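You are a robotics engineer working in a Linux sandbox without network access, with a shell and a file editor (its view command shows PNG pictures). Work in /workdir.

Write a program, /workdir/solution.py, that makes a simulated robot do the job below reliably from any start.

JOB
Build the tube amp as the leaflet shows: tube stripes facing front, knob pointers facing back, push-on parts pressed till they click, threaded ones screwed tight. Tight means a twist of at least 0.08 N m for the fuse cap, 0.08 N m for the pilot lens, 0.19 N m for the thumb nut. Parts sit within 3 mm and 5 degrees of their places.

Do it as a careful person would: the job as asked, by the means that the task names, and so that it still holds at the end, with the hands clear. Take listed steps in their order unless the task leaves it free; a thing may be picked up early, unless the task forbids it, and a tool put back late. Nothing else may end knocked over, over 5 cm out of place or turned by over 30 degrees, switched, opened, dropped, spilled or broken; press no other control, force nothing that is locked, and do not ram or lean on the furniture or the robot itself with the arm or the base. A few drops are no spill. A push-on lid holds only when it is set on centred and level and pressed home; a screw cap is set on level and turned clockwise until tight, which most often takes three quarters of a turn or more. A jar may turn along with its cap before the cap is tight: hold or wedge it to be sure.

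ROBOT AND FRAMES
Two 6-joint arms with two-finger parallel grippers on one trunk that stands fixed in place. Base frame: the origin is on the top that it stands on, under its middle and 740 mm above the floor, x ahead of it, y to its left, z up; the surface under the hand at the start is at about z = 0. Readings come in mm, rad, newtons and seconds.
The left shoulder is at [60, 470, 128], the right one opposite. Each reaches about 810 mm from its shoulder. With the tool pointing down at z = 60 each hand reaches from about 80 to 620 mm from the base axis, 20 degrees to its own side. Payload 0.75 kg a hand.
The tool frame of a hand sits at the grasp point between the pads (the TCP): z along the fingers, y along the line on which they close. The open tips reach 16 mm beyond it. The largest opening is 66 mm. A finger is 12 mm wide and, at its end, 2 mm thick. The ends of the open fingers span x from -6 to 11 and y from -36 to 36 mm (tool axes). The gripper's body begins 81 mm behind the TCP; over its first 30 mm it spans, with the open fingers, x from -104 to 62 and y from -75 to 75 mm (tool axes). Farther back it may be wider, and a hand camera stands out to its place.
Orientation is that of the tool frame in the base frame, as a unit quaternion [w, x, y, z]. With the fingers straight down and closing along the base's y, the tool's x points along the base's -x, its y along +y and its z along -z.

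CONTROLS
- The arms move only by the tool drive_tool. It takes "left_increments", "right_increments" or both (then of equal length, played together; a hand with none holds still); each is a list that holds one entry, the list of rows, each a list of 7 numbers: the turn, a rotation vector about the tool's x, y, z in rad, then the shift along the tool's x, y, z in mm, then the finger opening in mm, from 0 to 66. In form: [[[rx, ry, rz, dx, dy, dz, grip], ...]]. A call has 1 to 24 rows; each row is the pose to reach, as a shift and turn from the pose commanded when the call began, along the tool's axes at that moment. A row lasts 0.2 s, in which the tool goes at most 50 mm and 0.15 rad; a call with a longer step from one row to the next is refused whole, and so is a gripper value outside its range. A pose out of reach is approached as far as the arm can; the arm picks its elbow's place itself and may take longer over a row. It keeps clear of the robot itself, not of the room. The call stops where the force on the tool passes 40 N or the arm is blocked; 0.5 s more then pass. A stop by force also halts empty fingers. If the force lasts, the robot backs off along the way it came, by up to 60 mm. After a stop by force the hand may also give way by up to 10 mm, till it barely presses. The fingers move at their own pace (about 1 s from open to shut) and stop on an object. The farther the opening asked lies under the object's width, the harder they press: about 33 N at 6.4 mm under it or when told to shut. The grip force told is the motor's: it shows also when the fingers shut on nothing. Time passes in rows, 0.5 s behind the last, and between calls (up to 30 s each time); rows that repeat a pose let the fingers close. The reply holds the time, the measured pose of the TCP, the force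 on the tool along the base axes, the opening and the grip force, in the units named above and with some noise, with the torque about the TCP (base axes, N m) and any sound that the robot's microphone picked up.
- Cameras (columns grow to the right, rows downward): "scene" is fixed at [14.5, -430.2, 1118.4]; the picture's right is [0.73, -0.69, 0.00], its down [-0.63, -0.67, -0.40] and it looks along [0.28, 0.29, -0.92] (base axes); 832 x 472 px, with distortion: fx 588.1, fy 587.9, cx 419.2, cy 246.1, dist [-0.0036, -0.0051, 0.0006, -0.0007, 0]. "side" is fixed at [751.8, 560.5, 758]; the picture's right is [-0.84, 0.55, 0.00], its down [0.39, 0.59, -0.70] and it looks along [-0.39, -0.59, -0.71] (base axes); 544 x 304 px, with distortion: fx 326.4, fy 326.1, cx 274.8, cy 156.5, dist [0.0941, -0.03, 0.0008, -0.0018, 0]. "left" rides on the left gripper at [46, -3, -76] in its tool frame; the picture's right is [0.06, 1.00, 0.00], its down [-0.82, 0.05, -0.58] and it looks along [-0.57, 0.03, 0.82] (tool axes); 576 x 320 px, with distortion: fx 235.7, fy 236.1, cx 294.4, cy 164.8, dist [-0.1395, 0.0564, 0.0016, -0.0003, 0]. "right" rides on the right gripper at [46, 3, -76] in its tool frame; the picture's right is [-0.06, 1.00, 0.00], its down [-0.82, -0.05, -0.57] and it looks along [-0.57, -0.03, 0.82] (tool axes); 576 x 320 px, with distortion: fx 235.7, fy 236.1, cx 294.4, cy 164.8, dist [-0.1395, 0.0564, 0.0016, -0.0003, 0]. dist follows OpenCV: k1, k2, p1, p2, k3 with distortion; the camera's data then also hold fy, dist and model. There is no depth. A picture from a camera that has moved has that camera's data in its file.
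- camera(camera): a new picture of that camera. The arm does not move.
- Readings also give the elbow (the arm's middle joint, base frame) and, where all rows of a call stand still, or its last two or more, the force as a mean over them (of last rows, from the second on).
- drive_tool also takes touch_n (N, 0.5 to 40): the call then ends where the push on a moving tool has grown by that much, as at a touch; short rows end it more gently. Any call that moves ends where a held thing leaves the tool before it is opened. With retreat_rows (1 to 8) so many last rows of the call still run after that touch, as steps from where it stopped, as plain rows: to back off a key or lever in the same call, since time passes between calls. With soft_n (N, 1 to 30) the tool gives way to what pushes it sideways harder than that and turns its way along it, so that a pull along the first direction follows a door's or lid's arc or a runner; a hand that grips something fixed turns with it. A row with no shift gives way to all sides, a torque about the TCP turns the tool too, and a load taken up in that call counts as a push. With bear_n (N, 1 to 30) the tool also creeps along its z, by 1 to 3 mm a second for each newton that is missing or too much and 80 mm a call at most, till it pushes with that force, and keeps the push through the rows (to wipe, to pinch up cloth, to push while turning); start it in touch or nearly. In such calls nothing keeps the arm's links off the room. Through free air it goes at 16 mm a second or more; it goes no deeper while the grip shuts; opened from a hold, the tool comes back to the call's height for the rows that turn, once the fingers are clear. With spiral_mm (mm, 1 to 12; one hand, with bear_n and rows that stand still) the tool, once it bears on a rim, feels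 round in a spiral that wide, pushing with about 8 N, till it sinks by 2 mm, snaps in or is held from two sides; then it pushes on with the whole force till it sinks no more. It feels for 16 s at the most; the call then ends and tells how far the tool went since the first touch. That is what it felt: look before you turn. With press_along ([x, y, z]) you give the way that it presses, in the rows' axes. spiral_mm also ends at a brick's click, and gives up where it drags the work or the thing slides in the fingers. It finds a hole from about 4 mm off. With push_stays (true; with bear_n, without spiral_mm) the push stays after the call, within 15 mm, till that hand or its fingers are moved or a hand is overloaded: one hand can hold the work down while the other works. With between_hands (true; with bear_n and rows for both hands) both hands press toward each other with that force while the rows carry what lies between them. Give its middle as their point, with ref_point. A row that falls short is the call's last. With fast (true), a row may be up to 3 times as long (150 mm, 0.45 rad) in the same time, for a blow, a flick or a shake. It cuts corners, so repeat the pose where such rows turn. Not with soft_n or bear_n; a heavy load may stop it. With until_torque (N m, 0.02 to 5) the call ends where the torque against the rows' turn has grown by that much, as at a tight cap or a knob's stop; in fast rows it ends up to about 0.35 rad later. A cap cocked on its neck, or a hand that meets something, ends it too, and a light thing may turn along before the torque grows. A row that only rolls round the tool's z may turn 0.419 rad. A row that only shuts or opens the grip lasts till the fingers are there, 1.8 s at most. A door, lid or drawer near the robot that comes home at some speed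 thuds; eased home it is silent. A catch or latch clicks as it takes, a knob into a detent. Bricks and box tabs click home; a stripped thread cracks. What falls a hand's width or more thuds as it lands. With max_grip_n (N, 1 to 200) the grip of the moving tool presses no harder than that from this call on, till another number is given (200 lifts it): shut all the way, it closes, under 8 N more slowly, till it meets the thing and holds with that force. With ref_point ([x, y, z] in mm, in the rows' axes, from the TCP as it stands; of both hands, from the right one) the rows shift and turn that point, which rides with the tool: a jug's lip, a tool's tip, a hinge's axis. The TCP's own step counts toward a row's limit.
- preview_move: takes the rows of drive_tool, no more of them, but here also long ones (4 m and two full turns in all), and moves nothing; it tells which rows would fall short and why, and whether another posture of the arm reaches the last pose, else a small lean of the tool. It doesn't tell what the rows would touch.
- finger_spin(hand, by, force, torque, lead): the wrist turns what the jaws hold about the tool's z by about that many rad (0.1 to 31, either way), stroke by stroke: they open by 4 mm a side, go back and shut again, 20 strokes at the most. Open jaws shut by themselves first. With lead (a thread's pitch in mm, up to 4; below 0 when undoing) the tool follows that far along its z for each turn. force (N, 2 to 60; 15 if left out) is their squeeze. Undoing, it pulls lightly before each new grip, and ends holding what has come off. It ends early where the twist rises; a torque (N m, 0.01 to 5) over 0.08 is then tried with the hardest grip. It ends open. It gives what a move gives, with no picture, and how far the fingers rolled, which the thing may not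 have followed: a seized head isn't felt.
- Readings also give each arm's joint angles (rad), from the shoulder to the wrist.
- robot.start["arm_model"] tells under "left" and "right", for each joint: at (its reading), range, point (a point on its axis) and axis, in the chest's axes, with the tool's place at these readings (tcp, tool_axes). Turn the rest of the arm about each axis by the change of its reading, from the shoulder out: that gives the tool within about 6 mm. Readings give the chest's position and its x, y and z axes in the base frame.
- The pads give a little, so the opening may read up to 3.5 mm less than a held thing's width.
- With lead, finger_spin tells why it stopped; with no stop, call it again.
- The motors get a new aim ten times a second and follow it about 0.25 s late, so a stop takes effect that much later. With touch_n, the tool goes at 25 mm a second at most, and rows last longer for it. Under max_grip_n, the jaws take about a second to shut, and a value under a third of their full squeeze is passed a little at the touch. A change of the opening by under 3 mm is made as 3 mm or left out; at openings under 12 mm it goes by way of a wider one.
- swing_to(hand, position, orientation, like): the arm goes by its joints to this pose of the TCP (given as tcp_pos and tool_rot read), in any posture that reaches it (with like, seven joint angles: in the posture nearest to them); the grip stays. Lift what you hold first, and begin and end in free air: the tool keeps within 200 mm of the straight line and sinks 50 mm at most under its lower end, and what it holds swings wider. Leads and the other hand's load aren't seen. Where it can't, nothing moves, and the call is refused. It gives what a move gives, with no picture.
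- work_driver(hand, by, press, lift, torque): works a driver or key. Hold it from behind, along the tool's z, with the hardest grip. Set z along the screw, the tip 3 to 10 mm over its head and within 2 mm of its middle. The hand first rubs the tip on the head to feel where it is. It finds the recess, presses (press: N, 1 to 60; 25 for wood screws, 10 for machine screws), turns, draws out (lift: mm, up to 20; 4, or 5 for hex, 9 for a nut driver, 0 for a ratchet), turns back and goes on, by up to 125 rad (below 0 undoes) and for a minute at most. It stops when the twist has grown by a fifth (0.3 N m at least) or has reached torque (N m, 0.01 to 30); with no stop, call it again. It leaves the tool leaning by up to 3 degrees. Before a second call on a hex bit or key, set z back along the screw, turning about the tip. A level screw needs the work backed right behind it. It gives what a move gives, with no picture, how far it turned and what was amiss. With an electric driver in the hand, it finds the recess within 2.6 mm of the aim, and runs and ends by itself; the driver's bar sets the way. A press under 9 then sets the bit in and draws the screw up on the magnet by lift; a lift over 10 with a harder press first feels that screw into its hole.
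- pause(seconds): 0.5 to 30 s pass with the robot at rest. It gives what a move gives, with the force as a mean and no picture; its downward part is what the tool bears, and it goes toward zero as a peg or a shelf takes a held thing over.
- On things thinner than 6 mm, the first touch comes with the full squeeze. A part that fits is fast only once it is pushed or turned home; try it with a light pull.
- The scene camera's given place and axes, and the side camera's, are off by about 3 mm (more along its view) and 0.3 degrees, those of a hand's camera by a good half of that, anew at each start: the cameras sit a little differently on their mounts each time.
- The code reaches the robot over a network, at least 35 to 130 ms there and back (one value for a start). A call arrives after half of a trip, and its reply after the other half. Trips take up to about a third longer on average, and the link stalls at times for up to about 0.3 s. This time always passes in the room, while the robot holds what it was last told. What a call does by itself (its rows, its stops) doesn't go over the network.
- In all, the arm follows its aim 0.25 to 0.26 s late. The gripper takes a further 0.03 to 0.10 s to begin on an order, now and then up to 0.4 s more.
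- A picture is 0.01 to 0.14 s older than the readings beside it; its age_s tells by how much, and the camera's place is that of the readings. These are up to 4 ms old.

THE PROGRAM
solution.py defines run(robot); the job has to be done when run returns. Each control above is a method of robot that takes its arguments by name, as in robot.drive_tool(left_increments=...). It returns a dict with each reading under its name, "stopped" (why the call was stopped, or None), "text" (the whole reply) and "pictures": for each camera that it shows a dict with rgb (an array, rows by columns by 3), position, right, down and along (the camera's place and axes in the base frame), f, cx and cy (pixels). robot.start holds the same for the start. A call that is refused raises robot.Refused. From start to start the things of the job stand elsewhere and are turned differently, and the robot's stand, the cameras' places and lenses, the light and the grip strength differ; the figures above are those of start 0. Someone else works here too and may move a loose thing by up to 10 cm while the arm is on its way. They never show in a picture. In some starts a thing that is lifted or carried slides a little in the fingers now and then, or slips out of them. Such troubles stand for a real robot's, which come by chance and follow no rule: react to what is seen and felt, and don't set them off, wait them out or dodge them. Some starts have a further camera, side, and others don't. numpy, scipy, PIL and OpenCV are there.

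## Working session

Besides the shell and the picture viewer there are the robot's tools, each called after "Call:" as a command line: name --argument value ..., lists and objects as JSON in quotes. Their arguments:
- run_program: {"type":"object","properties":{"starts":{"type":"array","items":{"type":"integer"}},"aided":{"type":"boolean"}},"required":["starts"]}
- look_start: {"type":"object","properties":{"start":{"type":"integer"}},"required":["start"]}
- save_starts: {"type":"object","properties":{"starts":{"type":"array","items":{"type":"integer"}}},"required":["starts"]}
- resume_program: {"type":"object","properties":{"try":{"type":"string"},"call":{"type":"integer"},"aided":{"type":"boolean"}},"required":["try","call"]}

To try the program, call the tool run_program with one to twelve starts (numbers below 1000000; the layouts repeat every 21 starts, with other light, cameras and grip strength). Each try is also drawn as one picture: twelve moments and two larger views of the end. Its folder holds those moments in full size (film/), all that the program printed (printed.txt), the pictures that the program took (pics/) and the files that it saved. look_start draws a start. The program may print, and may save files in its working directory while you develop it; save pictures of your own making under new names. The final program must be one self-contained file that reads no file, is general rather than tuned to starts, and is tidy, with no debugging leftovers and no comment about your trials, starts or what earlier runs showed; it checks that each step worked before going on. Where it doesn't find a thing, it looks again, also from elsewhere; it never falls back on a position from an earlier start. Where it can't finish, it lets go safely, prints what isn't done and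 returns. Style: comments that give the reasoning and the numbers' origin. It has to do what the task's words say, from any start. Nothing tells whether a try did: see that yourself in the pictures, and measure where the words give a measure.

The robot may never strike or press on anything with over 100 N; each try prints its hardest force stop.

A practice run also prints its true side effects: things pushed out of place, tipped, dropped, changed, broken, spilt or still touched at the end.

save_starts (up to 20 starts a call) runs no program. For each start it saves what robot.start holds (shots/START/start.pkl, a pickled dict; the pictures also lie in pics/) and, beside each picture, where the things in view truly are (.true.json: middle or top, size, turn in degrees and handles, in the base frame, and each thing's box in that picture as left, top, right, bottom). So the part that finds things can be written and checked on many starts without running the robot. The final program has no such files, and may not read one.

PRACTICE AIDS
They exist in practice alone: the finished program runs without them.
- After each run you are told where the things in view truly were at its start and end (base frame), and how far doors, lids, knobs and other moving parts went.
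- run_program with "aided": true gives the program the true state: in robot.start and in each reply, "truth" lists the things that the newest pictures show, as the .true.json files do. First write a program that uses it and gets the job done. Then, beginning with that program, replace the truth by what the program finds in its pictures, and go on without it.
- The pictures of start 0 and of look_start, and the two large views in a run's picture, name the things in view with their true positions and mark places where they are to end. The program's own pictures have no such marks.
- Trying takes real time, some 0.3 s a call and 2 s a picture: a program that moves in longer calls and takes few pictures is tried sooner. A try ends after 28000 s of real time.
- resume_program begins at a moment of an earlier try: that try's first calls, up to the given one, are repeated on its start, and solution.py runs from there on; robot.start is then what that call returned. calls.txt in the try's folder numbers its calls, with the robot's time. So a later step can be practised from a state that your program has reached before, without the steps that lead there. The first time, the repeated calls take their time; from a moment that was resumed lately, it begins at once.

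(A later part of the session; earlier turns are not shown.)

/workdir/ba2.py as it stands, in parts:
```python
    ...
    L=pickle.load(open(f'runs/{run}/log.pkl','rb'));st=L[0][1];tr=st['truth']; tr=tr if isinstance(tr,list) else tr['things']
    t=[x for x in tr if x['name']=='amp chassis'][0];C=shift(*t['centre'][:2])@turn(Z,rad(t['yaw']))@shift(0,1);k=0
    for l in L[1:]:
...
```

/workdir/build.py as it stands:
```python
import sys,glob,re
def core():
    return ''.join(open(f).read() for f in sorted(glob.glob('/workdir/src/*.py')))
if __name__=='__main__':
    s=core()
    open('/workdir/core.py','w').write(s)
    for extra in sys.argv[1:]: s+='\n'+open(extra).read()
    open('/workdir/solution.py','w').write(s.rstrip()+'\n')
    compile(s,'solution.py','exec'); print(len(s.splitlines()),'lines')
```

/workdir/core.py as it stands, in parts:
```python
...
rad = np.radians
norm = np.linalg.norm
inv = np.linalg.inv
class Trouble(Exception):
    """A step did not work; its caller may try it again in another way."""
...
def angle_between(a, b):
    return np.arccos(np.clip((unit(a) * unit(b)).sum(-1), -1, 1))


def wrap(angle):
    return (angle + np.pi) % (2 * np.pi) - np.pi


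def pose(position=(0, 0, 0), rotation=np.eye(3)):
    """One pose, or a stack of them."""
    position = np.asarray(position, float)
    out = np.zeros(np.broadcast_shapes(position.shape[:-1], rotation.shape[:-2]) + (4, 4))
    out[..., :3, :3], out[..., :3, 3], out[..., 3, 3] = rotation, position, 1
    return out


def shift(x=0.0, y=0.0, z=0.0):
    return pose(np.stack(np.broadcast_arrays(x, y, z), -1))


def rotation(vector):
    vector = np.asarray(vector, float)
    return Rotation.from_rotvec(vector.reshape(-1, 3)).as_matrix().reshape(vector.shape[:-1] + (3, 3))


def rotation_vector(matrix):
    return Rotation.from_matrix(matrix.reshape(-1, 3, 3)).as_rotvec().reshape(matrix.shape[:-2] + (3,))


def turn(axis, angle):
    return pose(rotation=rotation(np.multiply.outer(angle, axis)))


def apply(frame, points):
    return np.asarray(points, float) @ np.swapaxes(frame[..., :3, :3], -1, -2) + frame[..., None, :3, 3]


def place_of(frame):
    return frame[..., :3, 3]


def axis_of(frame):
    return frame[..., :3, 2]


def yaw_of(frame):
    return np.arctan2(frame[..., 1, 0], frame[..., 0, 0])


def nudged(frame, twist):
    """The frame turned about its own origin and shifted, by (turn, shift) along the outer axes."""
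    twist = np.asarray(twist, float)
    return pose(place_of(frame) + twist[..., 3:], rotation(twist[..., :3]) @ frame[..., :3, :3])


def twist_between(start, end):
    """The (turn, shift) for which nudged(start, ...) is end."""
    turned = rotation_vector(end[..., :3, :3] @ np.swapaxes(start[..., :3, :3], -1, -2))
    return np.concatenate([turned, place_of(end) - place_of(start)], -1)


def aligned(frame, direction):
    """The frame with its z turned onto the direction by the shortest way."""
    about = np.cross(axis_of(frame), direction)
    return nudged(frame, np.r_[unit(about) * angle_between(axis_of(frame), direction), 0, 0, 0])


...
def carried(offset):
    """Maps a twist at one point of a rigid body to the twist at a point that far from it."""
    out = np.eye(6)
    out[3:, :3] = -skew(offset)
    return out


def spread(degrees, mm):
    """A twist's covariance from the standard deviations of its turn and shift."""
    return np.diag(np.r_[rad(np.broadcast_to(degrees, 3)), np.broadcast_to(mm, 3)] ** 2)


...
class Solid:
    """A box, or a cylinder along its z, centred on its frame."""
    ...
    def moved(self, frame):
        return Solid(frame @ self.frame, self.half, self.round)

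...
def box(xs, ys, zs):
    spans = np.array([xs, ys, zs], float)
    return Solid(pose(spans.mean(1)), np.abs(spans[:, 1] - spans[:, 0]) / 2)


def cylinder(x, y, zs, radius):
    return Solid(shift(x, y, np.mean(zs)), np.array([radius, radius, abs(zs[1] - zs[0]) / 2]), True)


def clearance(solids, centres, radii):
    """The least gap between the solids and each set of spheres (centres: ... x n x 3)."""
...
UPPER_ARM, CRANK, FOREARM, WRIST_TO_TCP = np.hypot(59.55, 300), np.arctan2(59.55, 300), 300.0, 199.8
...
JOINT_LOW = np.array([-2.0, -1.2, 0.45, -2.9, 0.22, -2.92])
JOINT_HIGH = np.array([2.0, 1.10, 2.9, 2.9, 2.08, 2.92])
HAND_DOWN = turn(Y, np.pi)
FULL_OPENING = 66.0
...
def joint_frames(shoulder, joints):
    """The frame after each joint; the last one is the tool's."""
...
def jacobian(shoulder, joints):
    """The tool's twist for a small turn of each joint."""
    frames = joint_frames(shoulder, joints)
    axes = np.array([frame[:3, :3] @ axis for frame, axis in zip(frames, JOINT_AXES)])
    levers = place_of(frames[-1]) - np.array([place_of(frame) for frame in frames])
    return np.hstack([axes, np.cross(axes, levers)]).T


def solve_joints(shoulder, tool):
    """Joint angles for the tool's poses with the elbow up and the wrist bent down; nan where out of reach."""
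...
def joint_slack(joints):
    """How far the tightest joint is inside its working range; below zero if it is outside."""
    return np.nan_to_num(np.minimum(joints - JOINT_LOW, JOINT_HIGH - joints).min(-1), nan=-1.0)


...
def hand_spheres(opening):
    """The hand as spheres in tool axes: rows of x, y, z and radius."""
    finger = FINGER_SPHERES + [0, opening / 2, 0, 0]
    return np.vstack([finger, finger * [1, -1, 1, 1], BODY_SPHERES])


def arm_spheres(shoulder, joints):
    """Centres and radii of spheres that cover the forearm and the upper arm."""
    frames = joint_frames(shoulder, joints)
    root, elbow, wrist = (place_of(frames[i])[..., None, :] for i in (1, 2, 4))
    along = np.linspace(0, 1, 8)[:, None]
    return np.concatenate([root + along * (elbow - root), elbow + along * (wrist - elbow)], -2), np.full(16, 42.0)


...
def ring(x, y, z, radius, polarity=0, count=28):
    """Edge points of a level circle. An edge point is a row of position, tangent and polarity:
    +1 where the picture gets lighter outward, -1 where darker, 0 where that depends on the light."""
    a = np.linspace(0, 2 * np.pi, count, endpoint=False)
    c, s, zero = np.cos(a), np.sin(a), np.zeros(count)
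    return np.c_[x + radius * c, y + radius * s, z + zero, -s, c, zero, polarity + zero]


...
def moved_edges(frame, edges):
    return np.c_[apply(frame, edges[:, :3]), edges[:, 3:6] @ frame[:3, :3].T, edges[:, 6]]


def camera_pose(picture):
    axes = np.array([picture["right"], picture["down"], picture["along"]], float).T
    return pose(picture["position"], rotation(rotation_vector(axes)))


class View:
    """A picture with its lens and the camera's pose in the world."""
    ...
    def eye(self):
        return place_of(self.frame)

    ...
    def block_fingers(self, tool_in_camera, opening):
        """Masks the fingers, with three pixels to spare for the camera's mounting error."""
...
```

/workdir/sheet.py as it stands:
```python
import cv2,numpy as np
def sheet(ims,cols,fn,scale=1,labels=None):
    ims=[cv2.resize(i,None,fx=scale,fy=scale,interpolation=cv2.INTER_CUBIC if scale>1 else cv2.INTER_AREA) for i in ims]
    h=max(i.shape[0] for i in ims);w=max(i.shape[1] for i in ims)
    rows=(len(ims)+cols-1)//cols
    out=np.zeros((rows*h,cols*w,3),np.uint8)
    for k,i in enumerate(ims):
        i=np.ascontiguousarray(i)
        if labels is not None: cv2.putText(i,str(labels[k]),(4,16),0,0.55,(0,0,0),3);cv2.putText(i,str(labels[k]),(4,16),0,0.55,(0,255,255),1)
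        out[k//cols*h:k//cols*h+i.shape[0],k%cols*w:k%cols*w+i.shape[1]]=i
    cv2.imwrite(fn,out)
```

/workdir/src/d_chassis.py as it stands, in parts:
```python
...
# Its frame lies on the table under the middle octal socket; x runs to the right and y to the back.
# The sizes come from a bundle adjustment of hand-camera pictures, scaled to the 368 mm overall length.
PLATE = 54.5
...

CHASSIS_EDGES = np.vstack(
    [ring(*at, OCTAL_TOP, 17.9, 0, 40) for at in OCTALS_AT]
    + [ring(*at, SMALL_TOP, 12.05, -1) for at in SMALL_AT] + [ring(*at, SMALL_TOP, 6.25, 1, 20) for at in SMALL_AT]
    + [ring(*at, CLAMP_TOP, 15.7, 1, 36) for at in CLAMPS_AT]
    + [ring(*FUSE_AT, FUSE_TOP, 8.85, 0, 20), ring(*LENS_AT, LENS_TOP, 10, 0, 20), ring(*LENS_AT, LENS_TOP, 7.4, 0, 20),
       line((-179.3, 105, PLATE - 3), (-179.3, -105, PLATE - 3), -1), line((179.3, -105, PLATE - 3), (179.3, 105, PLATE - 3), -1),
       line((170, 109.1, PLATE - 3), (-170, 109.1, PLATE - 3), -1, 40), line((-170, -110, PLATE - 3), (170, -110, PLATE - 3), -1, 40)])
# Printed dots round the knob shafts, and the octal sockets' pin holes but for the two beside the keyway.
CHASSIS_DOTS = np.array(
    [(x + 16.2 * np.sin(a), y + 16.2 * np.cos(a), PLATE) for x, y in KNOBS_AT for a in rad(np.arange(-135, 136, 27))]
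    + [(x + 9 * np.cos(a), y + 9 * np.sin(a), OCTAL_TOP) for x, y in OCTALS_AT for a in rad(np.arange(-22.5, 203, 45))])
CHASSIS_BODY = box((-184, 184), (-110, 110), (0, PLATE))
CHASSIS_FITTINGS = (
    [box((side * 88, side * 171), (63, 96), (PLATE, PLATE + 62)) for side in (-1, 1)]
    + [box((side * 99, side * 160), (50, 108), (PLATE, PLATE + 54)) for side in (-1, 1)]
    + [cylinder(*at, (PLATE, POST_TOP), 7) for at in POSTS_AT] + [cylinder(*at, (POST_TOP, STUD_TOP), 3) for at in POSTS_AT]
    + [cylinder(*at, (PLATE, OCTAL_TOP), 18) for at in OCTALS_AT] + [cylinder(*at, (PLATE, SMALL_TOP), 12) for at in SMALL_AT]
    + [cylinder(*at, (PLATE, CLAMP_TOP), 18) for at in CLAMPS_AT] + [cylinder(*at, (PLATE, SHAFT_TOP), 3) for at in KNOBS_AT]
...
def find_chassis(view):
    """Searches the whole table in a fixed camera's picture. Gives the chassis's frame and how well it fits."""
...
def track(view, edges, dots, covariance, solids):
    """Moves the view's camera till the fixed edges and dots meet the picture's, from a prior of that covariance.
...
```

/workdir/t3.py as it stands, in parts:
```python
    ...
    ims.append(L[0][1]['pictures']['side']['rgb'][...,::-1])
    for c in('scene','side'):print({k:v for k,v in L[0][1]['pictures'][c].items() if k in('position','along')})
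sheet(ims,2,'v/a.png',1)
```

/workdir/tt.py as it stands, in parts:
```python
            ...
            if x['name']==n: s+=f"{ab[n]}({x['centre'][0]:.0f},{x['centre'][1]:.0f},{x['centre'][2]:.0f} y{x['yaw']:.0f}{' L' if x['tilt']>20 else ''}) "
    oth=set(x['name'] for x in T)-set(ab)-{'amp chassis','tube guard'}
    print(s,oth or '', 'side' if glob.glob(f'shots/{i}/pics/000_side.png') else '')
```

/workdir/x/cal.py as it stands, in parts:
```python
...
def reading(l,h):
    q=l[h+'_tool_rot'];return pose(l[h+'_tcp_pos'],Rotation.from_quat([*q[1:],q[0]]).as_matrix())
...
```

View /workdir/v/a.png

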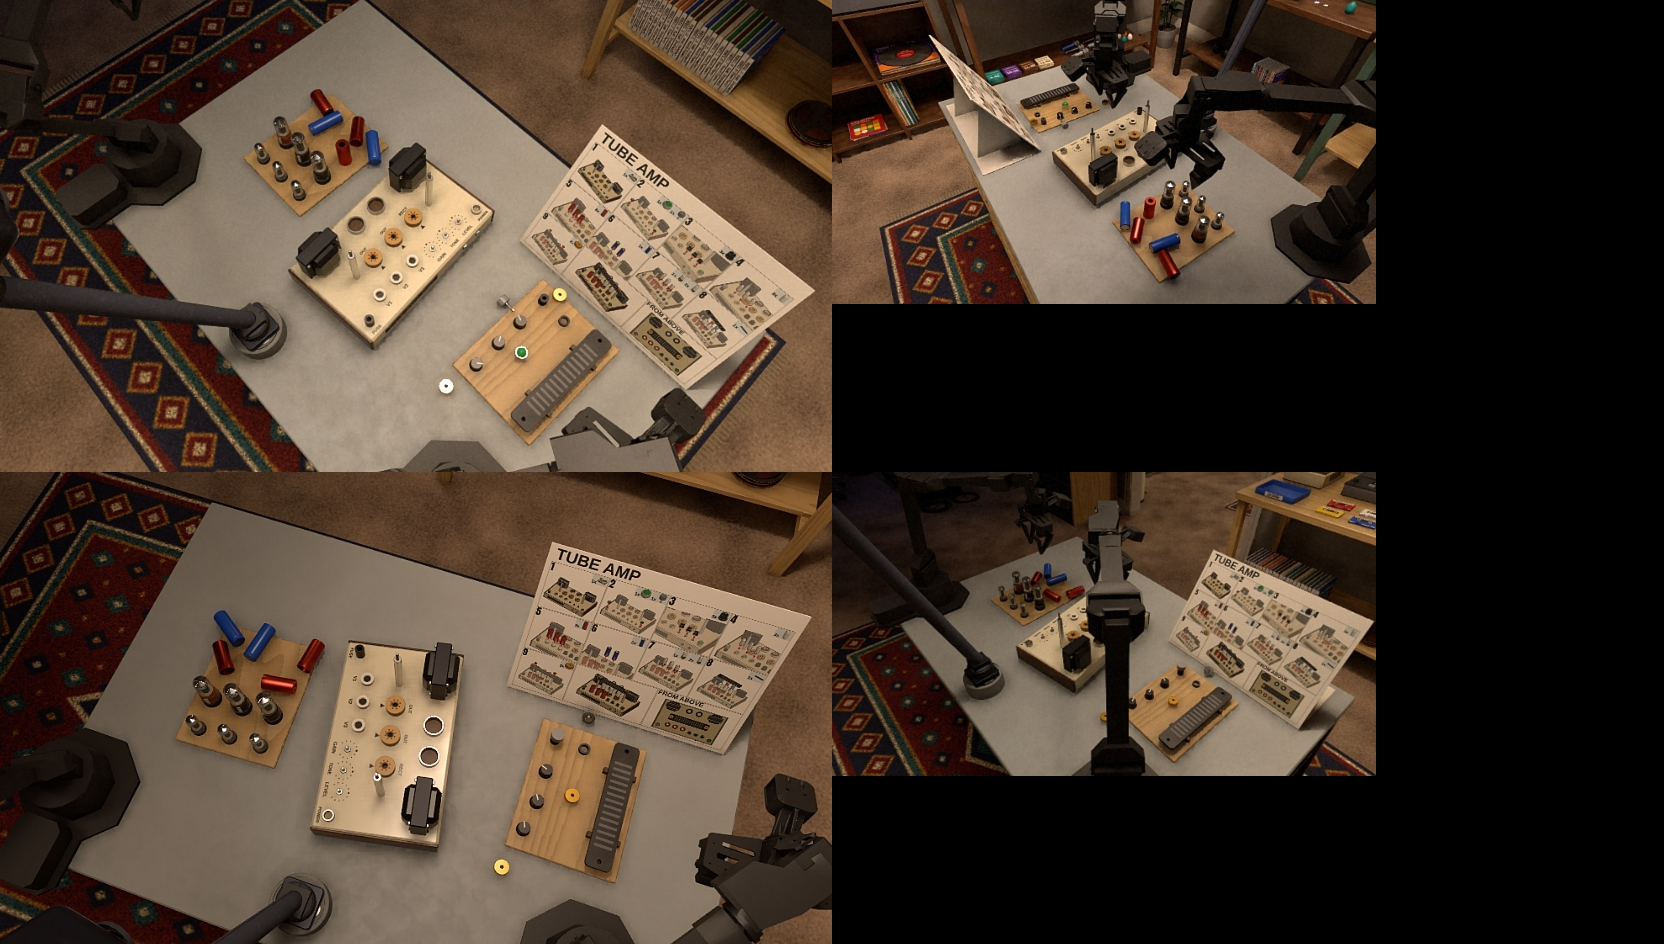

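```bash
cd /workdir && python3 - <<'E'
s=open('src/d_chassis.py').read()
a=s.index("# The sizes come from");b=s.index("CHASSIS_EDGES")
s=s[:a]+'''# The sizes come from a bundle adjustment of hand-camera pictures together with the arms' kinematics.
PLATE = 56.0
FUSE_AT, LENS_AT = (-155.0, -82.0), (157.0, -82.0)
KNOBS_AT = [(x, -72.0) for x in (34.0, 73.0, 112.0)]
SMALL_AT = [(x, -60.0) for x in (-104.0, -58.0, -12.0)]
CLAMPS_AT = [(x, 74.0) for x in (-29.0, 29.0)]
OCTALS_AT = [(x, 0.0) for x in (-58.0, 0.0, 58.0)]
POSTS_AT = [(x, 0.0) for x in (-104.0, 104.0)]
FUSE_TOP, LENS_TOP, SHAFT_TOP, SMALL_TOP, CLAMP_TOP, OCTAL_TOP = 79.0, 66.0, 70.0, 64.5, 68.0, 71.0
POST_TOP, STUD_TOP = 160.0, 180.0

'''+s[b:]
a=s.index("CHASSIS_EDGES = ");b=s.index("# Printed dots")
s=s[:a]+'''CHASSIS_EDGES = np.vstack(
    [ring(*at, OCTAL_TOP - 0.55, 17.8, 0, 40) for at in OCTALS_AT]
    + [ring(*at, SMALL_TOP, 12.1, -1) for at in SMALL_AT] + [ring(*at, SMALL_TOP - 1, 6.2, 1, 20) for at in SMALL_AT]
    + [ring(*at, CLAMP_TOP, 15.7, 1, 36) for at in CLAMPS_AT]
    + [ring(*FUSE_AT, FUSE_TOP, 8.9, 0, 20), ring(*LENS_AT, LENS_TOP - 0.4, 10, 0, 20), ring(*LENS_AT, LENS_TOP, 7.5, 0, 20),
       line((-178.8, 105, 53.5), (-178.8, -105, 53.5), -1), line((178.8, -105, 53.5), (178.8, 105, 53.5), -1),
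       line((170, 110.1, 52), (-170, 110.1, 52), -1, 40), line((-170, -110.1, 52), (170, -110.1, 52), -1, 40)])
'''+s[b:]
s=s.replace("(x + 9 * np.cos(a), y + 9 * np.sin(a), OCTAL_TOP)","(x + 8.9 * np.cos(a), y + 8.9 * np.sin(a), OCTAL_TOP)")
open('src/d_chassis.py','w').write(s)
E
cat > src/e_arm.py <<'E'


# ------------------------------------------------------------------------------------------------
# An arm: where it truly is, and how to get it where it should be
# ------------------------------------------------------------------------------------------------

# A joint comes to rest this far behind its command (friction) and this far below it (weight).
FRICTION = np.array([2.7, 15.0, 6.0, 2.5, 3.2, 3.4]) * 1e-3
SAG = np.array([0.0, 14.0, 5.0, 0.0, 3.0, 0.0]) * 1e-3
# What the readings leave open, as standard deviations: the joints' zeros, the twist of the arm's stand
# against the chassis as the scene camera has placed it, and the twist of the camera on its mount.
ERROR_SIZES = np.r_[rad([0.8, 0.5, 0.7, 2.0, 2.5, 3.0]), rad([0.2, 0.2, 0.6]), 6, 6, 1, rad([0.17] * 3), 1.3, 1.3, 1.8]
ROW_TURN, ROW_SHIFT, ROWS = 0.14, 46.0, 20  # under drive_tool's limits, and a call stays under half a turn


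class Arm:
    """Joint angles here are those read; poses are true ones, as far as the pictures have taught the errors."""

    def __init__(self, robot, side):
        self.robot, self.side = robot, side
        model = robot.start["arm_model"][side]
        self.shoulder = np.add(robot.start["chest position"], model["point"][1])
        self.errors, self.doubt = np.zeros(18), np.diag(ERROR_SIZES ** 2)
        self.friction = np.zeros(6)  # how far the command leads each joint, apart from its sag
        self.opening = FULL_OPENING
        self.note(robot.start)
        self.nominal_mount = inv(joint_frames(self.shoulder, self.joints)[-1]) @ camera_pose(robot.start["pictures"][side])

    def note(self, reply):
        """Takes over the readings of a reply."""
        w, *xyz = reply[self.side + "_tool_rot"]
        self.joints = solve_joints(self.shoulder, pose(reply[self.side + "_tcp_pos"], Rotation.from_quat([*xyz, w]).as_matrix()))
        self.width, self.force = reply[self.side + "_width"], np.array(reply[self.side + "_ft_force"])
        self.reply = reply
        return reply

    @property
    def stand(self):
        return pose(self.shoulder) @ nudged(np.eye(4), self.errors[6:12]) @ pose(-self.shoulder)

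    @property
    def mount(self):
        return self.nominal_mount @ nudged(np.eye(4), self.errors[12:])

    @property
    def tool(self):
        return self.tool_at(self.joints)

    def tool_at(self, joints):
        return self.stand @ joint_frames(self.shoulder, joints + self.errors[:6])[-1]

    def joints_for(self, tool):
        return solve_joints(self.shoulder, inv(self.stand) @ tool) - self.errors[:6]

    def error_slopes(self):
        """How each error twists the camera."""
        camera = self.tool @ self.mount
        return np.hstack([carried(place_of(camera) - place_of(self.tool)) @ jacobian(self.shoulder, self.joints + self.errors[:6]),
                          carried(place_of(camera) - self.shoulder), np.kron(np.eye(2), camera[:3, :3])])

    def learn(self, seen_camera, noise):
        """A Kalman update of the errors from a camera pose that a picture gave with that covariance."""
        before = self.errors
        for _ in range(2):
            slopes = self.error_slopes()
            gain = self.doubt @ slopes.T @ inv(slopes @ self.doubt @ slopes.T + noise)
            self.errors = before + gain @ (twist_between(self.tool @ self.mount, seen_camera) + slopes @ (self.errors - before))
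        self.doubt = (np.eye(18) - gain @ slopes) @ self.doubt

    def picture(self):
        picture = self.robot.camera(camera=self.side)["pictures"][self.side]
        # The arm creeps on a little after a move, and the picture comes with the fresher reading.
        self.joints = solve_joints(self.shoulder, camera_pose(picture) @ inv(self.nominal_mount))
        view = View(picture)
        view.frame, view.tool = self.tool @ self.mount, self.tool
        view.block_fingers(inv(self.mount), self.width)
        return view

    def drive(self, rows, **options):
        """Plays rows of turn and shift with the fingers' present order."""
        rows = np.c_[rows, np.full(len(rows), self.opening)]
        return self.note(self.robot.drive_tool(**{self.side + "_increments": [rows.tolist()]}, **options))

    def follow(self, path, rest=0, **options):
        """Moves through these joint angles, leading each joint by its friction. Gives why it stopped, if it did."""
        path = np.vstack([self.joints, path])
        leads = [self.friction]
        for step in np.diff(path, axis=0):
            # A step of a tenth of the friction isn't worth turning the lead round, which is itself that uncertain.
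            leads.append(np.clip(leads[-1] + 10 * step, -FRICTION, FRICTION))
        commands = path + leads - SAG
        while True:
            poses = joint_frames(self.shoulder, commands)[-1]
            steps = twist_between(poses[:-1], poses[1:])
            long = np.flatnonzero((norm(steps[:, :3], axis=1) > ROW_TURN) | (norm(steps[:, 3:], axis=1) > ROW_SHIFT))
            if not len(long):
                break
            commands = np.insert(commands, long + 1, (commands[long] + commands[long + 1]) / 2, axis=0)
        poses = np.concatenate([poses] + [poses[-1:]] * rest)
        for first in range(0, len(poses) - 1, ROWS):
            rows = inv(poses[first]) @ poses[first + 1:first + 1 + ROWS]
            stopped = self.drive(np.c_[rotation_vector(rows[:, :3, :3]), place_of(rows)], **options)["stopped"]
            if stopped:
                self.friction = np.clip(SAG, -FRICTION, FRICTION)  # the command now lies at the reading
                return stopped
        self.friction = np.clip(commands[-1] + SAG - self.joints, -FRICTION, FRICTION) * 0.3 + 0.7 * leads[-1]
        return None

    def line(self, goal, step):
        """Joint angles along the straight line to a pose."""
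        twist = twist_between(self.tool, goal)
        count = int(np.ceil(max(norm(twist[3:]) / step, norm(twist[:3]) / 0.1, 1e-6)))
        path = self.joints_for(nudged(self.tool, np.linspace(0, 1, count + 1)[1:, None] * twist))
        if joint_slack(path).min() < -0.1 or np.abs(np.diff(np.vstack([self.joints, path]), axis=0)).max() > 1.0:
            raise Trouble(f"the {self.side} arm can't go straight there")
        return path

    def glide(self, goal, step=12.0, **options):
        return self.follow(self.line(goal, step), **options)

    def settle(self, goal, mm=0.6, degrees=0.5, step=12.0):
        """Goes straight to a pose and corrects till it is there."""
        for _ in range(5):
            off = twist_between(self.tool, goal)
            if norm(off[3:]) < mm and norm(off[:3]) < rad(degrees):
                return
            stopped = self.glide(goal, step, rest=1)
            if stopped:
                raise Trouble(f"the {self.side} arm was stopped: {stopped}")

    def set_fingers(self, opening, **options):
        self.opening = float(np.clip(opening, 0, FULL_OPENING))
        return self.drive(np.zeros((1, 6)), **options)
E
cat > src/f_cell.py <<'E'


# ------------------------------------------------------------------------------------------------
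# The work cell: what stands where, and ways through it
# ------------------------------------------------------------------------------------------------

TABLE = box((-150, 900), (-900, 900), (-100, 0))
# The leaflet stands at the table's far right and leans back by 30 degrees.
LEAFLET = box((0, 150), (-650, -190), (0, 310)).moved(shift(508) @ turn(Y, rad(30)))


def rod(start, end, radius):
    middle = aligned(pose(np.add(start, end) / 2), np.subtract(end, start))
    return Solid(middle, np.array([radius, radius, norm(np.subtract(end, start)) / 2]), True)


class Cell:
    def __init__(self, robot):
        self.robot = robot
        self.arms = [Arm(robot, side) for side in ("left", "right")]
        self.parts = []
        self.random = np.random.default_rng(1)
        # The scene camera's pole rises from the origin; each arm stands on a foot under its shoulder.
        self.furniture = [TABLE, LEAFLET, cylinder(0, 0, (0, 90), 55), rod((0, 0, 50), robot.start["pictures"]["scene"]["position"], 35)]
        self.furniture += [cylinder(*arm.shoulder[:2], zs, radius) for arm in self.arms for zs, radius in (((0, 25), 110), ((0, 130), 75))]
        self.chassis, self.fittings = None, []

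    def place_chassis(self, frame):
        self.chassis = frame
        self.edges, self.dots = moved_edges(frame, CHASSIS_EDGES), apply(frame, CHASSIS_DOTS)
        self.fittings = [solid.moved(frame) for solid in CHASSIS_FITTINGS]
        self.furniture.append(CHASSIS_BODY.moved(frame))

    def solids(self, but=()):
        return self.furniture + self.fittings + [solid for part in self.parts if part not in but for solid in part.solids()]

    def gaps(self, arm, joints, opening, solids, load=None):
        """The least gap between the solids and the arm, its hand and its load (spheres in tool axes)."""
        spheres = hand_spheres(opening) if load is None else np.vstack([hand_spheres(opening), load])
        links, radii = arm_spheres(arm.shoulder, joints)
        return np.minimum(clearance(solids, apply(arm.tool_at(joints), spheres[:, :3]), spheres[:, 3]),
                          clearance(solids, links[..., 4:, :], radii[4:]))

    def route(self, arm, goal, solids, load=None):
        """Joint angles, a row apart, on a free way to the goal: straight if it can be, else by places high up."""
        ends = np.array([arm.joints, goal])
        # The hand strays some 10 mm from a fast path; near the ends it may be as close to things as it is there.
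        end_gaps = self.gaps(arm, ends, arm.opening, solids, load)

        def leg(start, end):
            frames = arm.tool_at(np.linspace(start, end, 13))
            steps = twist_between(frames[:-1], frames[1:])
            rows = 12 * max(norm(steps[:, :3], axis=1).max() / 0.12, norm(steps[:, 3:], axis=1).max() / 36, 0.1)
            return np.linspace(start, end, 2 * int(np.ceil(rows)) + 1)[1:]

        def free(path):
            away = norm(place_of(arm.tool_at(path))[:, None] - place_of(arm.tool_at(ends)), axis=-1)
            needed = np.minimum((end_gaps - 2 + 0.25 * away).min(1), 22)
            return np.all(self.gaps(arm, path, arm.opening, solids, load) >= needed)

        def raised(joints, height):
            """The same wrist angles with the wrist that much higher, drawn in where it must be."""
            wrist = place_of(joint_frames(arm.shoulder, joints)[4]) - arm.shoulder + height * Z
            wrist[:2] *= min(1.0, np.sqrt(max(570 ** 2 - wrist[2] ** 2, 1)) / norm(wrist[:2]))
            out = np.r_[solve_joints(np.zeros(3), pose(wrist - WRIST_TO_TCP * Z) @ HAND_DOWN)[:3], joints[3:]]
            out[4] -= (out[1:3].sum() - joints[1:3].sum()) * np.cos(joints[3])
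            return np.clip(out, JOINT_LOW, JOINT_HIGH)

        heights = sorted(itertools.product((0, 40, 90, 160), repeat=2), key=sum)
        ways = [[raised(end, height) for end, height in zip(ends, pair) if height] for pair in heights]
        for _ in range(60):
            first, last = (raised(end, self.random.uniform(20, 220)) for end in ends)
            between = first + self.random.uniform() * (last - first) + self.random.normal(0, [0.2, 0.2, 0.2, 0.3, 0.4, 0.5])
            ways.append([first, np.clip(between, JOINT_LOW, JOINT_HIGH), last])
        for stops in ways:
            stops = [arm.joints, *stops, goal]
            path = np.vstack([leg(start, end) for start, end in zip(stops, stops[1:])])
            if free(path):
                return path[1::2]
        raise Trouble(f"no free way for the {arm.side} arm")

    def look(self, arm):
        """A picture by the hand's camera. Where it shows the chassis, the arm learns its errors from it."""
        view = arm.picture()
        slopes, unmodelled = arm.error_slopes(), spread(0.08, 0.25)
        prior, predicted = slopes @ arm.doubt @ slopes.T + unmodelled, view.frame
        hiding = self.fittings + [solid for part in self.parts for solid in part.solids()]
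        information = track(view, self.edges, self.dots, 2 * prior, hiding)
        view.tracked = information is not None
        if view.tracked:
            # Takes the prior out of the fit again. Edges are never quite where a model has them, which acts
            # like a small twist of the chassis in each picture.
            alone = inv(information + 1e-3 * inv(prior))
            seen = nudged(predicted, alone @ (information + inv(2 * prior)) @ twist_between(predicted, view.frame))
            lever = carried(view.eye - place_of(self.chassis) - PLATE * Z)
            arm.learn(seen, alone + unmodelled + lever @ spread((0.25, 0.25, 0.05), 0.15) @ lever.T)
            view.frame, view.tool = arm.tool @ arm.mount, arm.tool
        return view
E
python3 build.py && cat > t9.py <<'E'
# offline replay of the Kalman learning
from dv import *
views,pv=pickle.load(open('ba2.pkl','rb'))
for run in('010_start0','010_start1','010_start9'):
    L=pickle.load(open(f'runs/{run}/log.pkl','rb'))
    class R:
        start=L[0][1]
        def camera(s,camera): return {'pictures':{camera:s.p}}
    r=R();c=Cell(r)
    sc=[l[2] for l in L if l[0]=='pic' and l[1]=='scene'][0]
    t=time.time();C,s=find_chassis(View(sc));print(run,place_of(C),np.degrees(yaw_of(C)),s,time.time()-t);c.place_chassis(C)
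    for a in c.arms:
        W=[w for w in views if w['h']==a.side and any(w['pic']['position'] is not None and np.array_equal(w['pic']['position'],l[2]['position']) for l in L if l[0]=='pic')]
        e=[]
        for k,w in enumerate(W[:12]):
            r.p=w['pic'];v=c.look(a)
            ee=[]
            for u in W:
                T=a.tool_at(solve_joints(a.shoulder,camera_pose(u['pic'])@inv(a.nominal_mount)))@a.mount
                tr=C@inv(u['C'])@u['frame'];d=twist_between(tr@inv(a.mount),T@inv(a.mount));ee.append([np.degrees(norm(d[:3])),norm(d[3:])])
            e.append(np.r_[np.sqrt((np.array(ee)**2).mean(0)),v.tracked])
        print(a.side,np.array(e).T[0],np.array(e).T[1],sum(x[2] for x in e),a.errors[15:],sep='\n   ')
E
python3 t9.py
```

```text
739 lines
010_start0 [310. -42.   0.] 5.0 0.6515535915940748 4.403282403945923
left
   [0.24 0.19 0.24 0.23 0.24 0.2  0.16 0.15 0.16 0.15 0.14 0.12]
   [3.25 2.05 1.61 1.52 1.5  0.71 0.59 0.57 0.55 0.57 0.51 0.47]
   12.0
   [ 0.65  0.54 -0.02]
right
   [0.7  0.23 0.16 0.14 0.2  0.17 0.17 0.16 0.13 0.14 0.14 0.13]
   [2.93 0.58 0.44 0.42 0.59 0.55 0.46 0.4  0.35 0.36 0.37 0.38]
   12.0
   [ 1.22  0.73 -2.11]
010_start1 [290. -82.   0.] -175.00000000000003 0.6344898023775397 4.240144729614258
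left
   [1.08 0.27 0.12 0.13 0.11 0.12 0.13 0.13 0.11 0.1  0.08 0.08]
   [4.02 1.35 1.43 1.36 0.6  0.64 0.62 0.63 0.54 0.51 0.46 0.42]
   12.0
   [ 0.26  0.25 -1.9 ]
right
   [0.17 0.11 0.12 0.13 0.13 0.14 0.12 0.12 0.11 0.11 0.1  0.09]
   [0.9  0.84 0.65 0.69 0.66 0.68 0.69 0.61 0.5  0.46 0.41 0.37]
   12.0
   [ 0.07 -0.23  1.19]
010_start9 [318. -48.   0.] -169.0 0.6899856378718883 4.449939727783203
left
   [0.66 0.25 0.25 0.17 0.14 0.14 0.15 0.14 0.13 0.12 0.11 0.11]
   [2.84 1.33 1.   0.66 0.52 0.54 0.56 0.54 0.47 0.43 0.41 0.39]
   12.0
   [-0.71 -0.53  0.32]
right
   [1.19 0.2  0.17 0.18 0.11 0.1  0.11 0.13 0.12 0.09 0.08 0.07]
   [2.3  1.27 1.1  1.07 0.76 0.58 0.52 0.55 0.56 0.44 0.35 0.32]
   12.0
   [-0.72  0.76 -2.56]
```

```bash
cd /workdir && cat > x/base.py <<'E'

import pickle,time
np.set_printoptions(precision=1,suppress=True,linewidth=200)
LOG=[]
def things(r):
    t=r['truth']; return t if isinstance(t,list) else t['things']
class P0:
    def __init__(s,t):
        s.name=t['name'];s.size=np.array(t['size']);s.held=False;s.set(t)
    def set(s,t):
        s.t=t;s.frame=pose(t['centre'])@turn(Z,rad(t['yaw']))
        if t['tilt']>45: s.frame=s.frame@turn(Y,np.pi/2)
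    def solids(s): return [] if s.held else [Solid(s.frame,s.size/2,s.name!='tube guard')]
    def spheres(s):
        r=s.size[0]/2;h=s.size[2]/2
        if s.name=='tube guard': return np.array([(x,y,0,8) for x in np.linspace(-112,112,15) for y in(-16,0,16)])
        return np.array([(0,0,z,min(r,h)) for z in np.linspace(-max(h-r,0),max(h-r,0),5)])
def extra(r):
    L=[l for l in r['text'].split('\n') if not l.startswith(('left_','right_','time','chest','truth','joints allow'))]
    return ' | '.join(l[:400] for l in L if l.strip())
def say(a,tag): print(f"  {tag}: t={a.reply['time']} tcp={place_of(a.tool)} w={a.width} F={a.force} T={np.array(a.reply[a.side+'_wrist_torque'])*100} {extra(a.reply)}")
class Lab(Cell):
    def __init__(s,robot):
        super().__init__(robot); T=things(robot.start)
        t=[x for x in T if x['name']=='amp chassis'][0]
        s.place_chassis(shift(*t['centre'][:2])@turn(Z,rad(t['yaw']))@shift(0,1))
        s.parts=[P0(x) for x in T if x['name']!='amp chassis']
        s.L,s.R=s.arms
    def named(s,n): return [p for p in s.parts if p.name==n]
    def refresh(s,r=None):
        r=r or s.robot.camera(camera='scene');T=things(r)
        for p in s.parts:
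            same=[q for q in s.parts if q.name==p.name];ts=[t for t in T if t['name']==p.name]
            if len(ts)==len(same): p.set(ts[same.index(p)])
    def look(s,arm,tag=''):
        cam=s.robot.camera;box_=[]
        class Rb:
            def camera(_,camera): box_.append(cam(camera=camera));return box_[0]
        rb=arm.robot;arm.robot=Rb()
        try: v=super().look(arm)
        finally: arm.robot=rb
        s.refresh(box_[0])
        LOG.append(dict(tag=tag,side=arm.side,pic=box_[0]['pictures'][arm.side],frame=v.frame,tool=v.tool,width=arm.width,truth=things(box_[0]),chassis=s.chassis,tracked=v.tracked))
        return v
    def scene(s,tag='',c='scene'):
        r=s.robot.camera(camera=c);s.refresh(r);LOG.append(dict(tag=tag,side=c,pic=r['pictures'][c],truth=things(r),chassis=s.chassis))
    def go(s,arm,T,load=None,but=()):
        q=arm.joints_for(T);assert joint_slack(q)>-0.05,q
        st=arm.follow(s.route(arm,q,s.solids(but),load),rest=1)
        if st: say(arm,'route');raise Trouble(st)
    def park(s,arm): s.go(arm,shift(200,np.sign(arm.shoulder[1])*560,300)@HAND_DOWN)
    def calibrate(s,arm,n=7):
        rng=s.random;N=1500
        tgt=apply(s.chassis,np.c_[rng.uniform(-80,100,N),rng.uniform(-70,20,N),np.full(N,PLATE)])
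        az=rng.uniform(0,7,N);R=pose(rotation=rotation(np.c_[np.cos(az),np.sin(az),0*az]*rad(rng.uniform(0,55,N))[:,None]))@turn(Z,rng.uniform(0,7,N))@HAND_DOWN
        cam=R@arm.mount;T=pose(tgt-axis_of(cam)*rng.uniform(170,300,N)[:,None]-place_of(cam))@R;q=arm.joints_for(T)
        q=q[(joint_slack(q)>0.05)&(axis_of(cam)[:,2]<-0.6)&(place_of(T)[:,2]>170)];q=q[s.gaps(arm,q,66,s.solids())>=25][:120]
        for i in range(n):
            here=arm.joints;sc=[]
            for x in q:
                arm.joints=x;A=arm.error_slopes();C=A@arm.doubt@A.T;sc.append(np.linalg.slogdet(np.eye(6)+inv(spread(.15,.5))@C)[1]-0.25*np.abs(x-here).max())
            arm.joints=here;arm.follow(s.route(arm,q[np.argmax(sc)],s.solids()),rest=1);s.look(arm,'cal')
    def best(s,arm,frame,h,beta,opening,but,psis=range(0,360,10),x0=2.5,both=None):
        psis=np.array(list(psis));G=shift(0,0,h)@turn(Z,rad(psis))@turn(Y,rad(beta))@HAND_DOWN@shift(-x0)
        sc=0
        for F in [frame]+([both] if both is not None else []):
            q=arm.joints_for(F@G);sl=np.minimum(joint_slack(q),joint_slack(arm.joints_for(shift(0,0,30)@F@G@shift(0,0,-30))));q=np.nan_to_num(q)
            g=s.gaps(arm,q,opening,s.solids(but));sc=sc+np.where(sl>0,np.minimum(g,12)+20*np.minimum(sl,.4)-100*(g<1),-1e3)
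        k=np.argmax(sc);print('  best',h,beta,psis[k],round(sc[k],1));return G[k] if sc[k]>-50 else None
    def pick(s,arm,part,G,force=200,opening=None,lift=45):
        T=part.frame@G;arm.opening=opening or min(part.size[1]+18,66)
        s.go(arm,shift(0,0,15)@T@shift(0,0,-45));s.look(arm,'pre '+part.name);T=part.frame@G
        arm.glide(T@shift(0,0,-25));t=arm.reply['time'];arm.settle(T);print('  settle',round(arm.reply['time']-t,1),twist_between(arm.tool,T)[3:])
        arm.set_fingers(0,max_grip_n=force);say(arm,'grip');part.held=True
        part.hold=inv(arm.tool)@part.frame
        arm.glide(shift(0,0,lift)@arm.tool,step=8);say(arm,'lifted');s.look(arm,'held '+part.name);s.inhand(arm,part)
    def inhand(s,arm,part):
        e=arm.tool@part.hold;print('  inhand err',np.array(part.t['centre'])-place_of(e),'yaw',round(np.degrees(wrap(rad(part.t['yaw'])-yaw_of(e))),1),'tilt',part.t['tilt'],round(np.degrees(angle_between(axis_of(e),Z)),1))
    def load(s,part): sp=part.spheres();return np.c_[apply(part.hold,sp[:,:3]),sp[:,3]]
    def rel(s,part):
        return f"{part.name} at {apply(inv(s.chassis),[part.t['centre']])[0]} yaw {np.degrees(wrap(rad(part.t['yaw'])-yaw_of(s.chassis))):.0f} tilt {part.t['tilt']}"
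    def press(s,arm,n,rows=8,**kw):
        d=arm.tool[:3,:3].T@-Z;arm.drive(np.zeros((rows,6)),bear_n=n,press_along=d.tolist(),**kw);arm.friction=SAG.copy();say(arm,f'bear {n} {kw}')
    def release(s,arm,part,up=50):
        arm.set_fingers(arm.width+16);part.held=False;arm.glide(shift(0,0,up)@arm.tool@shift(0,0,-10));s.look(arm,'after '+part.name);print('  =>',s.rel(part))
def run(robot):
    try: run2(robot)
    finally: pickle.dump(LOG,open('log.pkl','wb'))
E
cat > x/e1.py <<'E'
def run2(robot):
    c=Lab(robot);L,R=c.L,c.R
    c.park(L);c.calibrate(R)
    def put(arm,p,seat,top,G2=None,off=(0,0,0),spiral=0):
        # seat: xy; top: z at which the part's bottom is above the socket
        goal=c.chassis@shift(seat[0]+off[0],seat[1]+off[1],top+p.size[2]/2)@turn(Z,rad(off[2]))
        if G2 is not None: goal=goal@G2@p.hold
        T=goal@inv(p.hold)
        c.go(arm,shift(0,0,30)@T,c.load(p));c.look(arm,'hover '+p.name);c.inhand(arm,p)
        arm.glide(shift(0,0,12)@T);arm.settle(shift(0,0,4)@T);c.look(arm,'near '+p.name);print('  ',c.rel(p))
        arm.glide(shift(0,0,-30)@T,step=2,touch_n=8);say(arm,'touch');c.look(arm,'touch');print('  ',c.rel(p))
        for n in(10,20,30):
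            c.press(arm,n,**({'spiral_mm':spiral} if spiral else {}));c.look(arm,'pressed');print('  ',c.rel(p))
            if 'click' in arm.reply['text']: break
        c.release(arm,p)
    for p,at,off in zip(c.named('amp knob'),KNOBS_AT,[(0,0,0),(2,0,0),(0,0,8)]):
        print('KNOB',off);G=c.best(R,p.frame,14,0,38,[p],both=c.chassis@shift(*at,66),x0=2)
        c.pick(R,p,G);put(R,p,at,SHAFT_TOP,off=off)
    c.park(R);c.calibrate(L)
    for p,at,beta,off in zip(c.named('small tube'),SMALL_AT,(25,40,-40),[(0,0,0),(2,0,0),(0,0,0)]):
        print('SMALL',beta,off);G=c.best(L,p.frame,16,beta,40,[p]);G2=c.best(L,c.chassis@shift(*at,88),16,beta,40,[p])
        if G is None or G2 is None: continue
        c.pick(L,p,G);put(L,p,at,SMALL_TOP,G2,off)
E
python3 build.py x/base.py x/e1.py
```

```text
852 lines
```

Call:
run_program --starts '[4]' --aided true

```text
start 4: the program ran to its end; ended at 316 s after 215 calls; force stops 1, the hardest at 45 N; side effects: none; picture: runs/011_start4/film.png
truly, at the start (base frame, mm): amp chassis middle [304.0, -70.0, 90.0], turned -85.0 degrees; tube guard middle [343.0, -455.0, 24.0], turned 1.0 degrees; small tube middle [233.0, 313.0, 38.0], turned -92.0 degrees; tube shield middle [361.0, 307.0, 39.0], turned -92.0 degrees; small tube middle [231.0, 251.0, 38.0], turned -92.0 degrees; tube shield middle [376.0, 247.0, 23.0], turned 32.0 degrees; small tube middle [228.0, 189.0, 38.0], turned -92.0 degrees; tube shield middle [356.0, 183.0, 39.0], turned -92.0 degrees; power tube middle [295.0, 248.0, 56.0], turned -67.0 degrees; power tube middle [292.0, 186.0, 56.0], turned -127.0 degrees; rectifier tube middle [306.0, 463.0, 15.0], turned 103.0 degrees; filter capacitor middle [415.0, 327.0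, 22.0], turned 141.0 degrees; filter capacitor middle [421.0, 212.0, 46.0], turned -92.0 degrees; amp knob middle [246.0, -329.0, 17.0], turned -139.0 degrees; amp knob middle [306.0, -327.0, 17.0], turned -59.0 degrees; amp knob middle [366.0, -326.0, 17.0], turned -19.0 degrees
truly, at the end (base frame, mm): amp chassis middle [304.0, -70.0, 90.0], turned -85.0 degrees; tube guard middle [343.0, -455.0, 24.0], turned 1.0 degrees; small tube middle [235.0, 28.0, 86.0], turned 27.0 degrees; tube shield middle [361.0, 308.0, 39.0], turned -92.0 degrees; small tube middle [279.0, -34.0, 66.0], turned -123.0 degrees; tube shield middle [375.0, 248.0, 23.0], turned 32.0 degrees; small tube middle [243.0, -63.0, 86.0], turned -115.0 degrees; tube shield middle [355.0, 184.0, 39.0], turned -92.0 degrees; power tube middle [294.0, 249.0, 56.0], turned -67.0 degrees; power tube middle [291.0, 187.0, 56.0], turned -127.0 degrees; rectifier tube middle [306.0, 463.0, 15.0], turned 103.0 degrees; filter capacitor middle [415.0, 328.0, 22.0], turned 141.0 degrees; filter capacitor middle [421.0, 212.0, 46.0], turned -92.0 degrees; amp knob middle [236.0, -110.0, 68.0], turned -92.0 degrees; amp knob middle [239.0, -149.0, 68.0], turned -83.0 degrees; amp knob middle [243.0, -188.0, 68.0], turned -82.0 degrees
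 allow a turn about the tool's z of: [1.745, -4.189] | stops so far: 1, the hardest at 45 N
   small tube at [-54.1 -57.5  93. ] yaw -1 tilt 2
  bear 20 {}: t=271.5 tcp=[240.8 -22.9 106.8] w=19.5 F=[-2.2 -6.8 21.8] T=[45.  9. 22.] left joints allow a turn about the tool's z of: [1.745, -4.189] | stops so far: 1, the hardest at 45 N
   small tube at [-52.  -55.7  93. ] yaw -1 tilt 2
  bear 30 {}: t=273.9 tcp=[242.8 -25.8 106.1] w=19.7 F=[-3.8 -6.8 32.3] T=[57. 14. 29.] left joints allow a turn about the tool's z of: [1.745, -4.189] | stops so far: 1, the hardest at 45 N
   small tube at [-48.8 -53.9  93. ] yaw -2 tilt 0
  => small tube at [-38.  -22.8  66. ] yaw -38 tilt 91
SMALL -40 (0, 0, 0)
  best 16 -40 70 20.0
  best 16 -40 40 20.0
  settle 5.5 [-0.8 -0.7  0.6]
  grip: t=292.0 tcp=[231.5 188.4  55.1] w=18.8 F=[-1.8  4.1  2.3] T=[ 4. -1.  5.] left joints allow a turn about the tool's z of: [4.887, -1.047] | stops so far: 1, the hardest at 45 N
  lifted: t=293.8 tcp=[231.3 190.7 100.7] w=18.8 F=[ 0.5 -0.5 -6.1] T=[-15.   4. -20.] left joints allow a turn about the tool's z of: [4.712, -1.396] | stops so far: 1, the hardest at 45 N
  inhand err [ 0.1 -0.5 -0.5] yaw -0.2 tilt 1 0.4
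  inhand err [ 1.1 -1.8  0.2] yaw -0.2 tilt 0 0.5
   small tube at [-11.2 -60.2  95. ] yaw -30 tilt 0
  touch: t=305.4 tcp=[244.9 -64.3 104.4] w=18.8 F=[-1.1  4.9 -1. ] T=[-20.  -4. -16.] left joints allow a turn about the tool's z of: [4.014, -1.92] | stops so far: 1, the hardest at 45 N | stopped in row 8 (left hand): the force on the tool changed by as much as was asked; the commanded pose now lies on the row's line, as far along as the tool got
   small tube at [-12.2 -60.2  87. ] yaw -30 tilt 0
  bear 10 {}: t=307.9 tcp=[245.5 -65.2 103.3] w=18.6 F=[-2.9  9.1 12.5] T=[-3. -6. -7.] left joints allow a turn about the tool's z of: [4.014, -1.92] | heard: snap | stops so far: 1, the hardest at 45 N
   small tube at [-11.2 -60.2  86. ] yaw -30 tilt 2
  bear 20 {}: t=310.3 tcp=[245.4 -65.3 103.4] w=18.6 F=[-5.6 14.  21.2] T=[49. 10. 13.] left joints allow a turn about the tool's z of: [4.189, -1.92] | stops so far: 1, the hardest at 45 N
   small tube at [-11.2 -60.2  86. ] yaw -30 tilt 2
  bear 30 {}: t=312.7 tcp=[246.4 -66.4 101.6] w=18.3 F=[-9.1 23.2 29.8] T=[62. 12. 20.] left joints allow a turn about the tool's z of: [4.189, -1.92] | stops so far: 1, the hardest at 45 N
   small tube at [-11.2 -60.2  86. ] yaw -30 tilt 2
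  => small tube at [-12.3 -61.2  86. ] yaw -30 tilt 0
```

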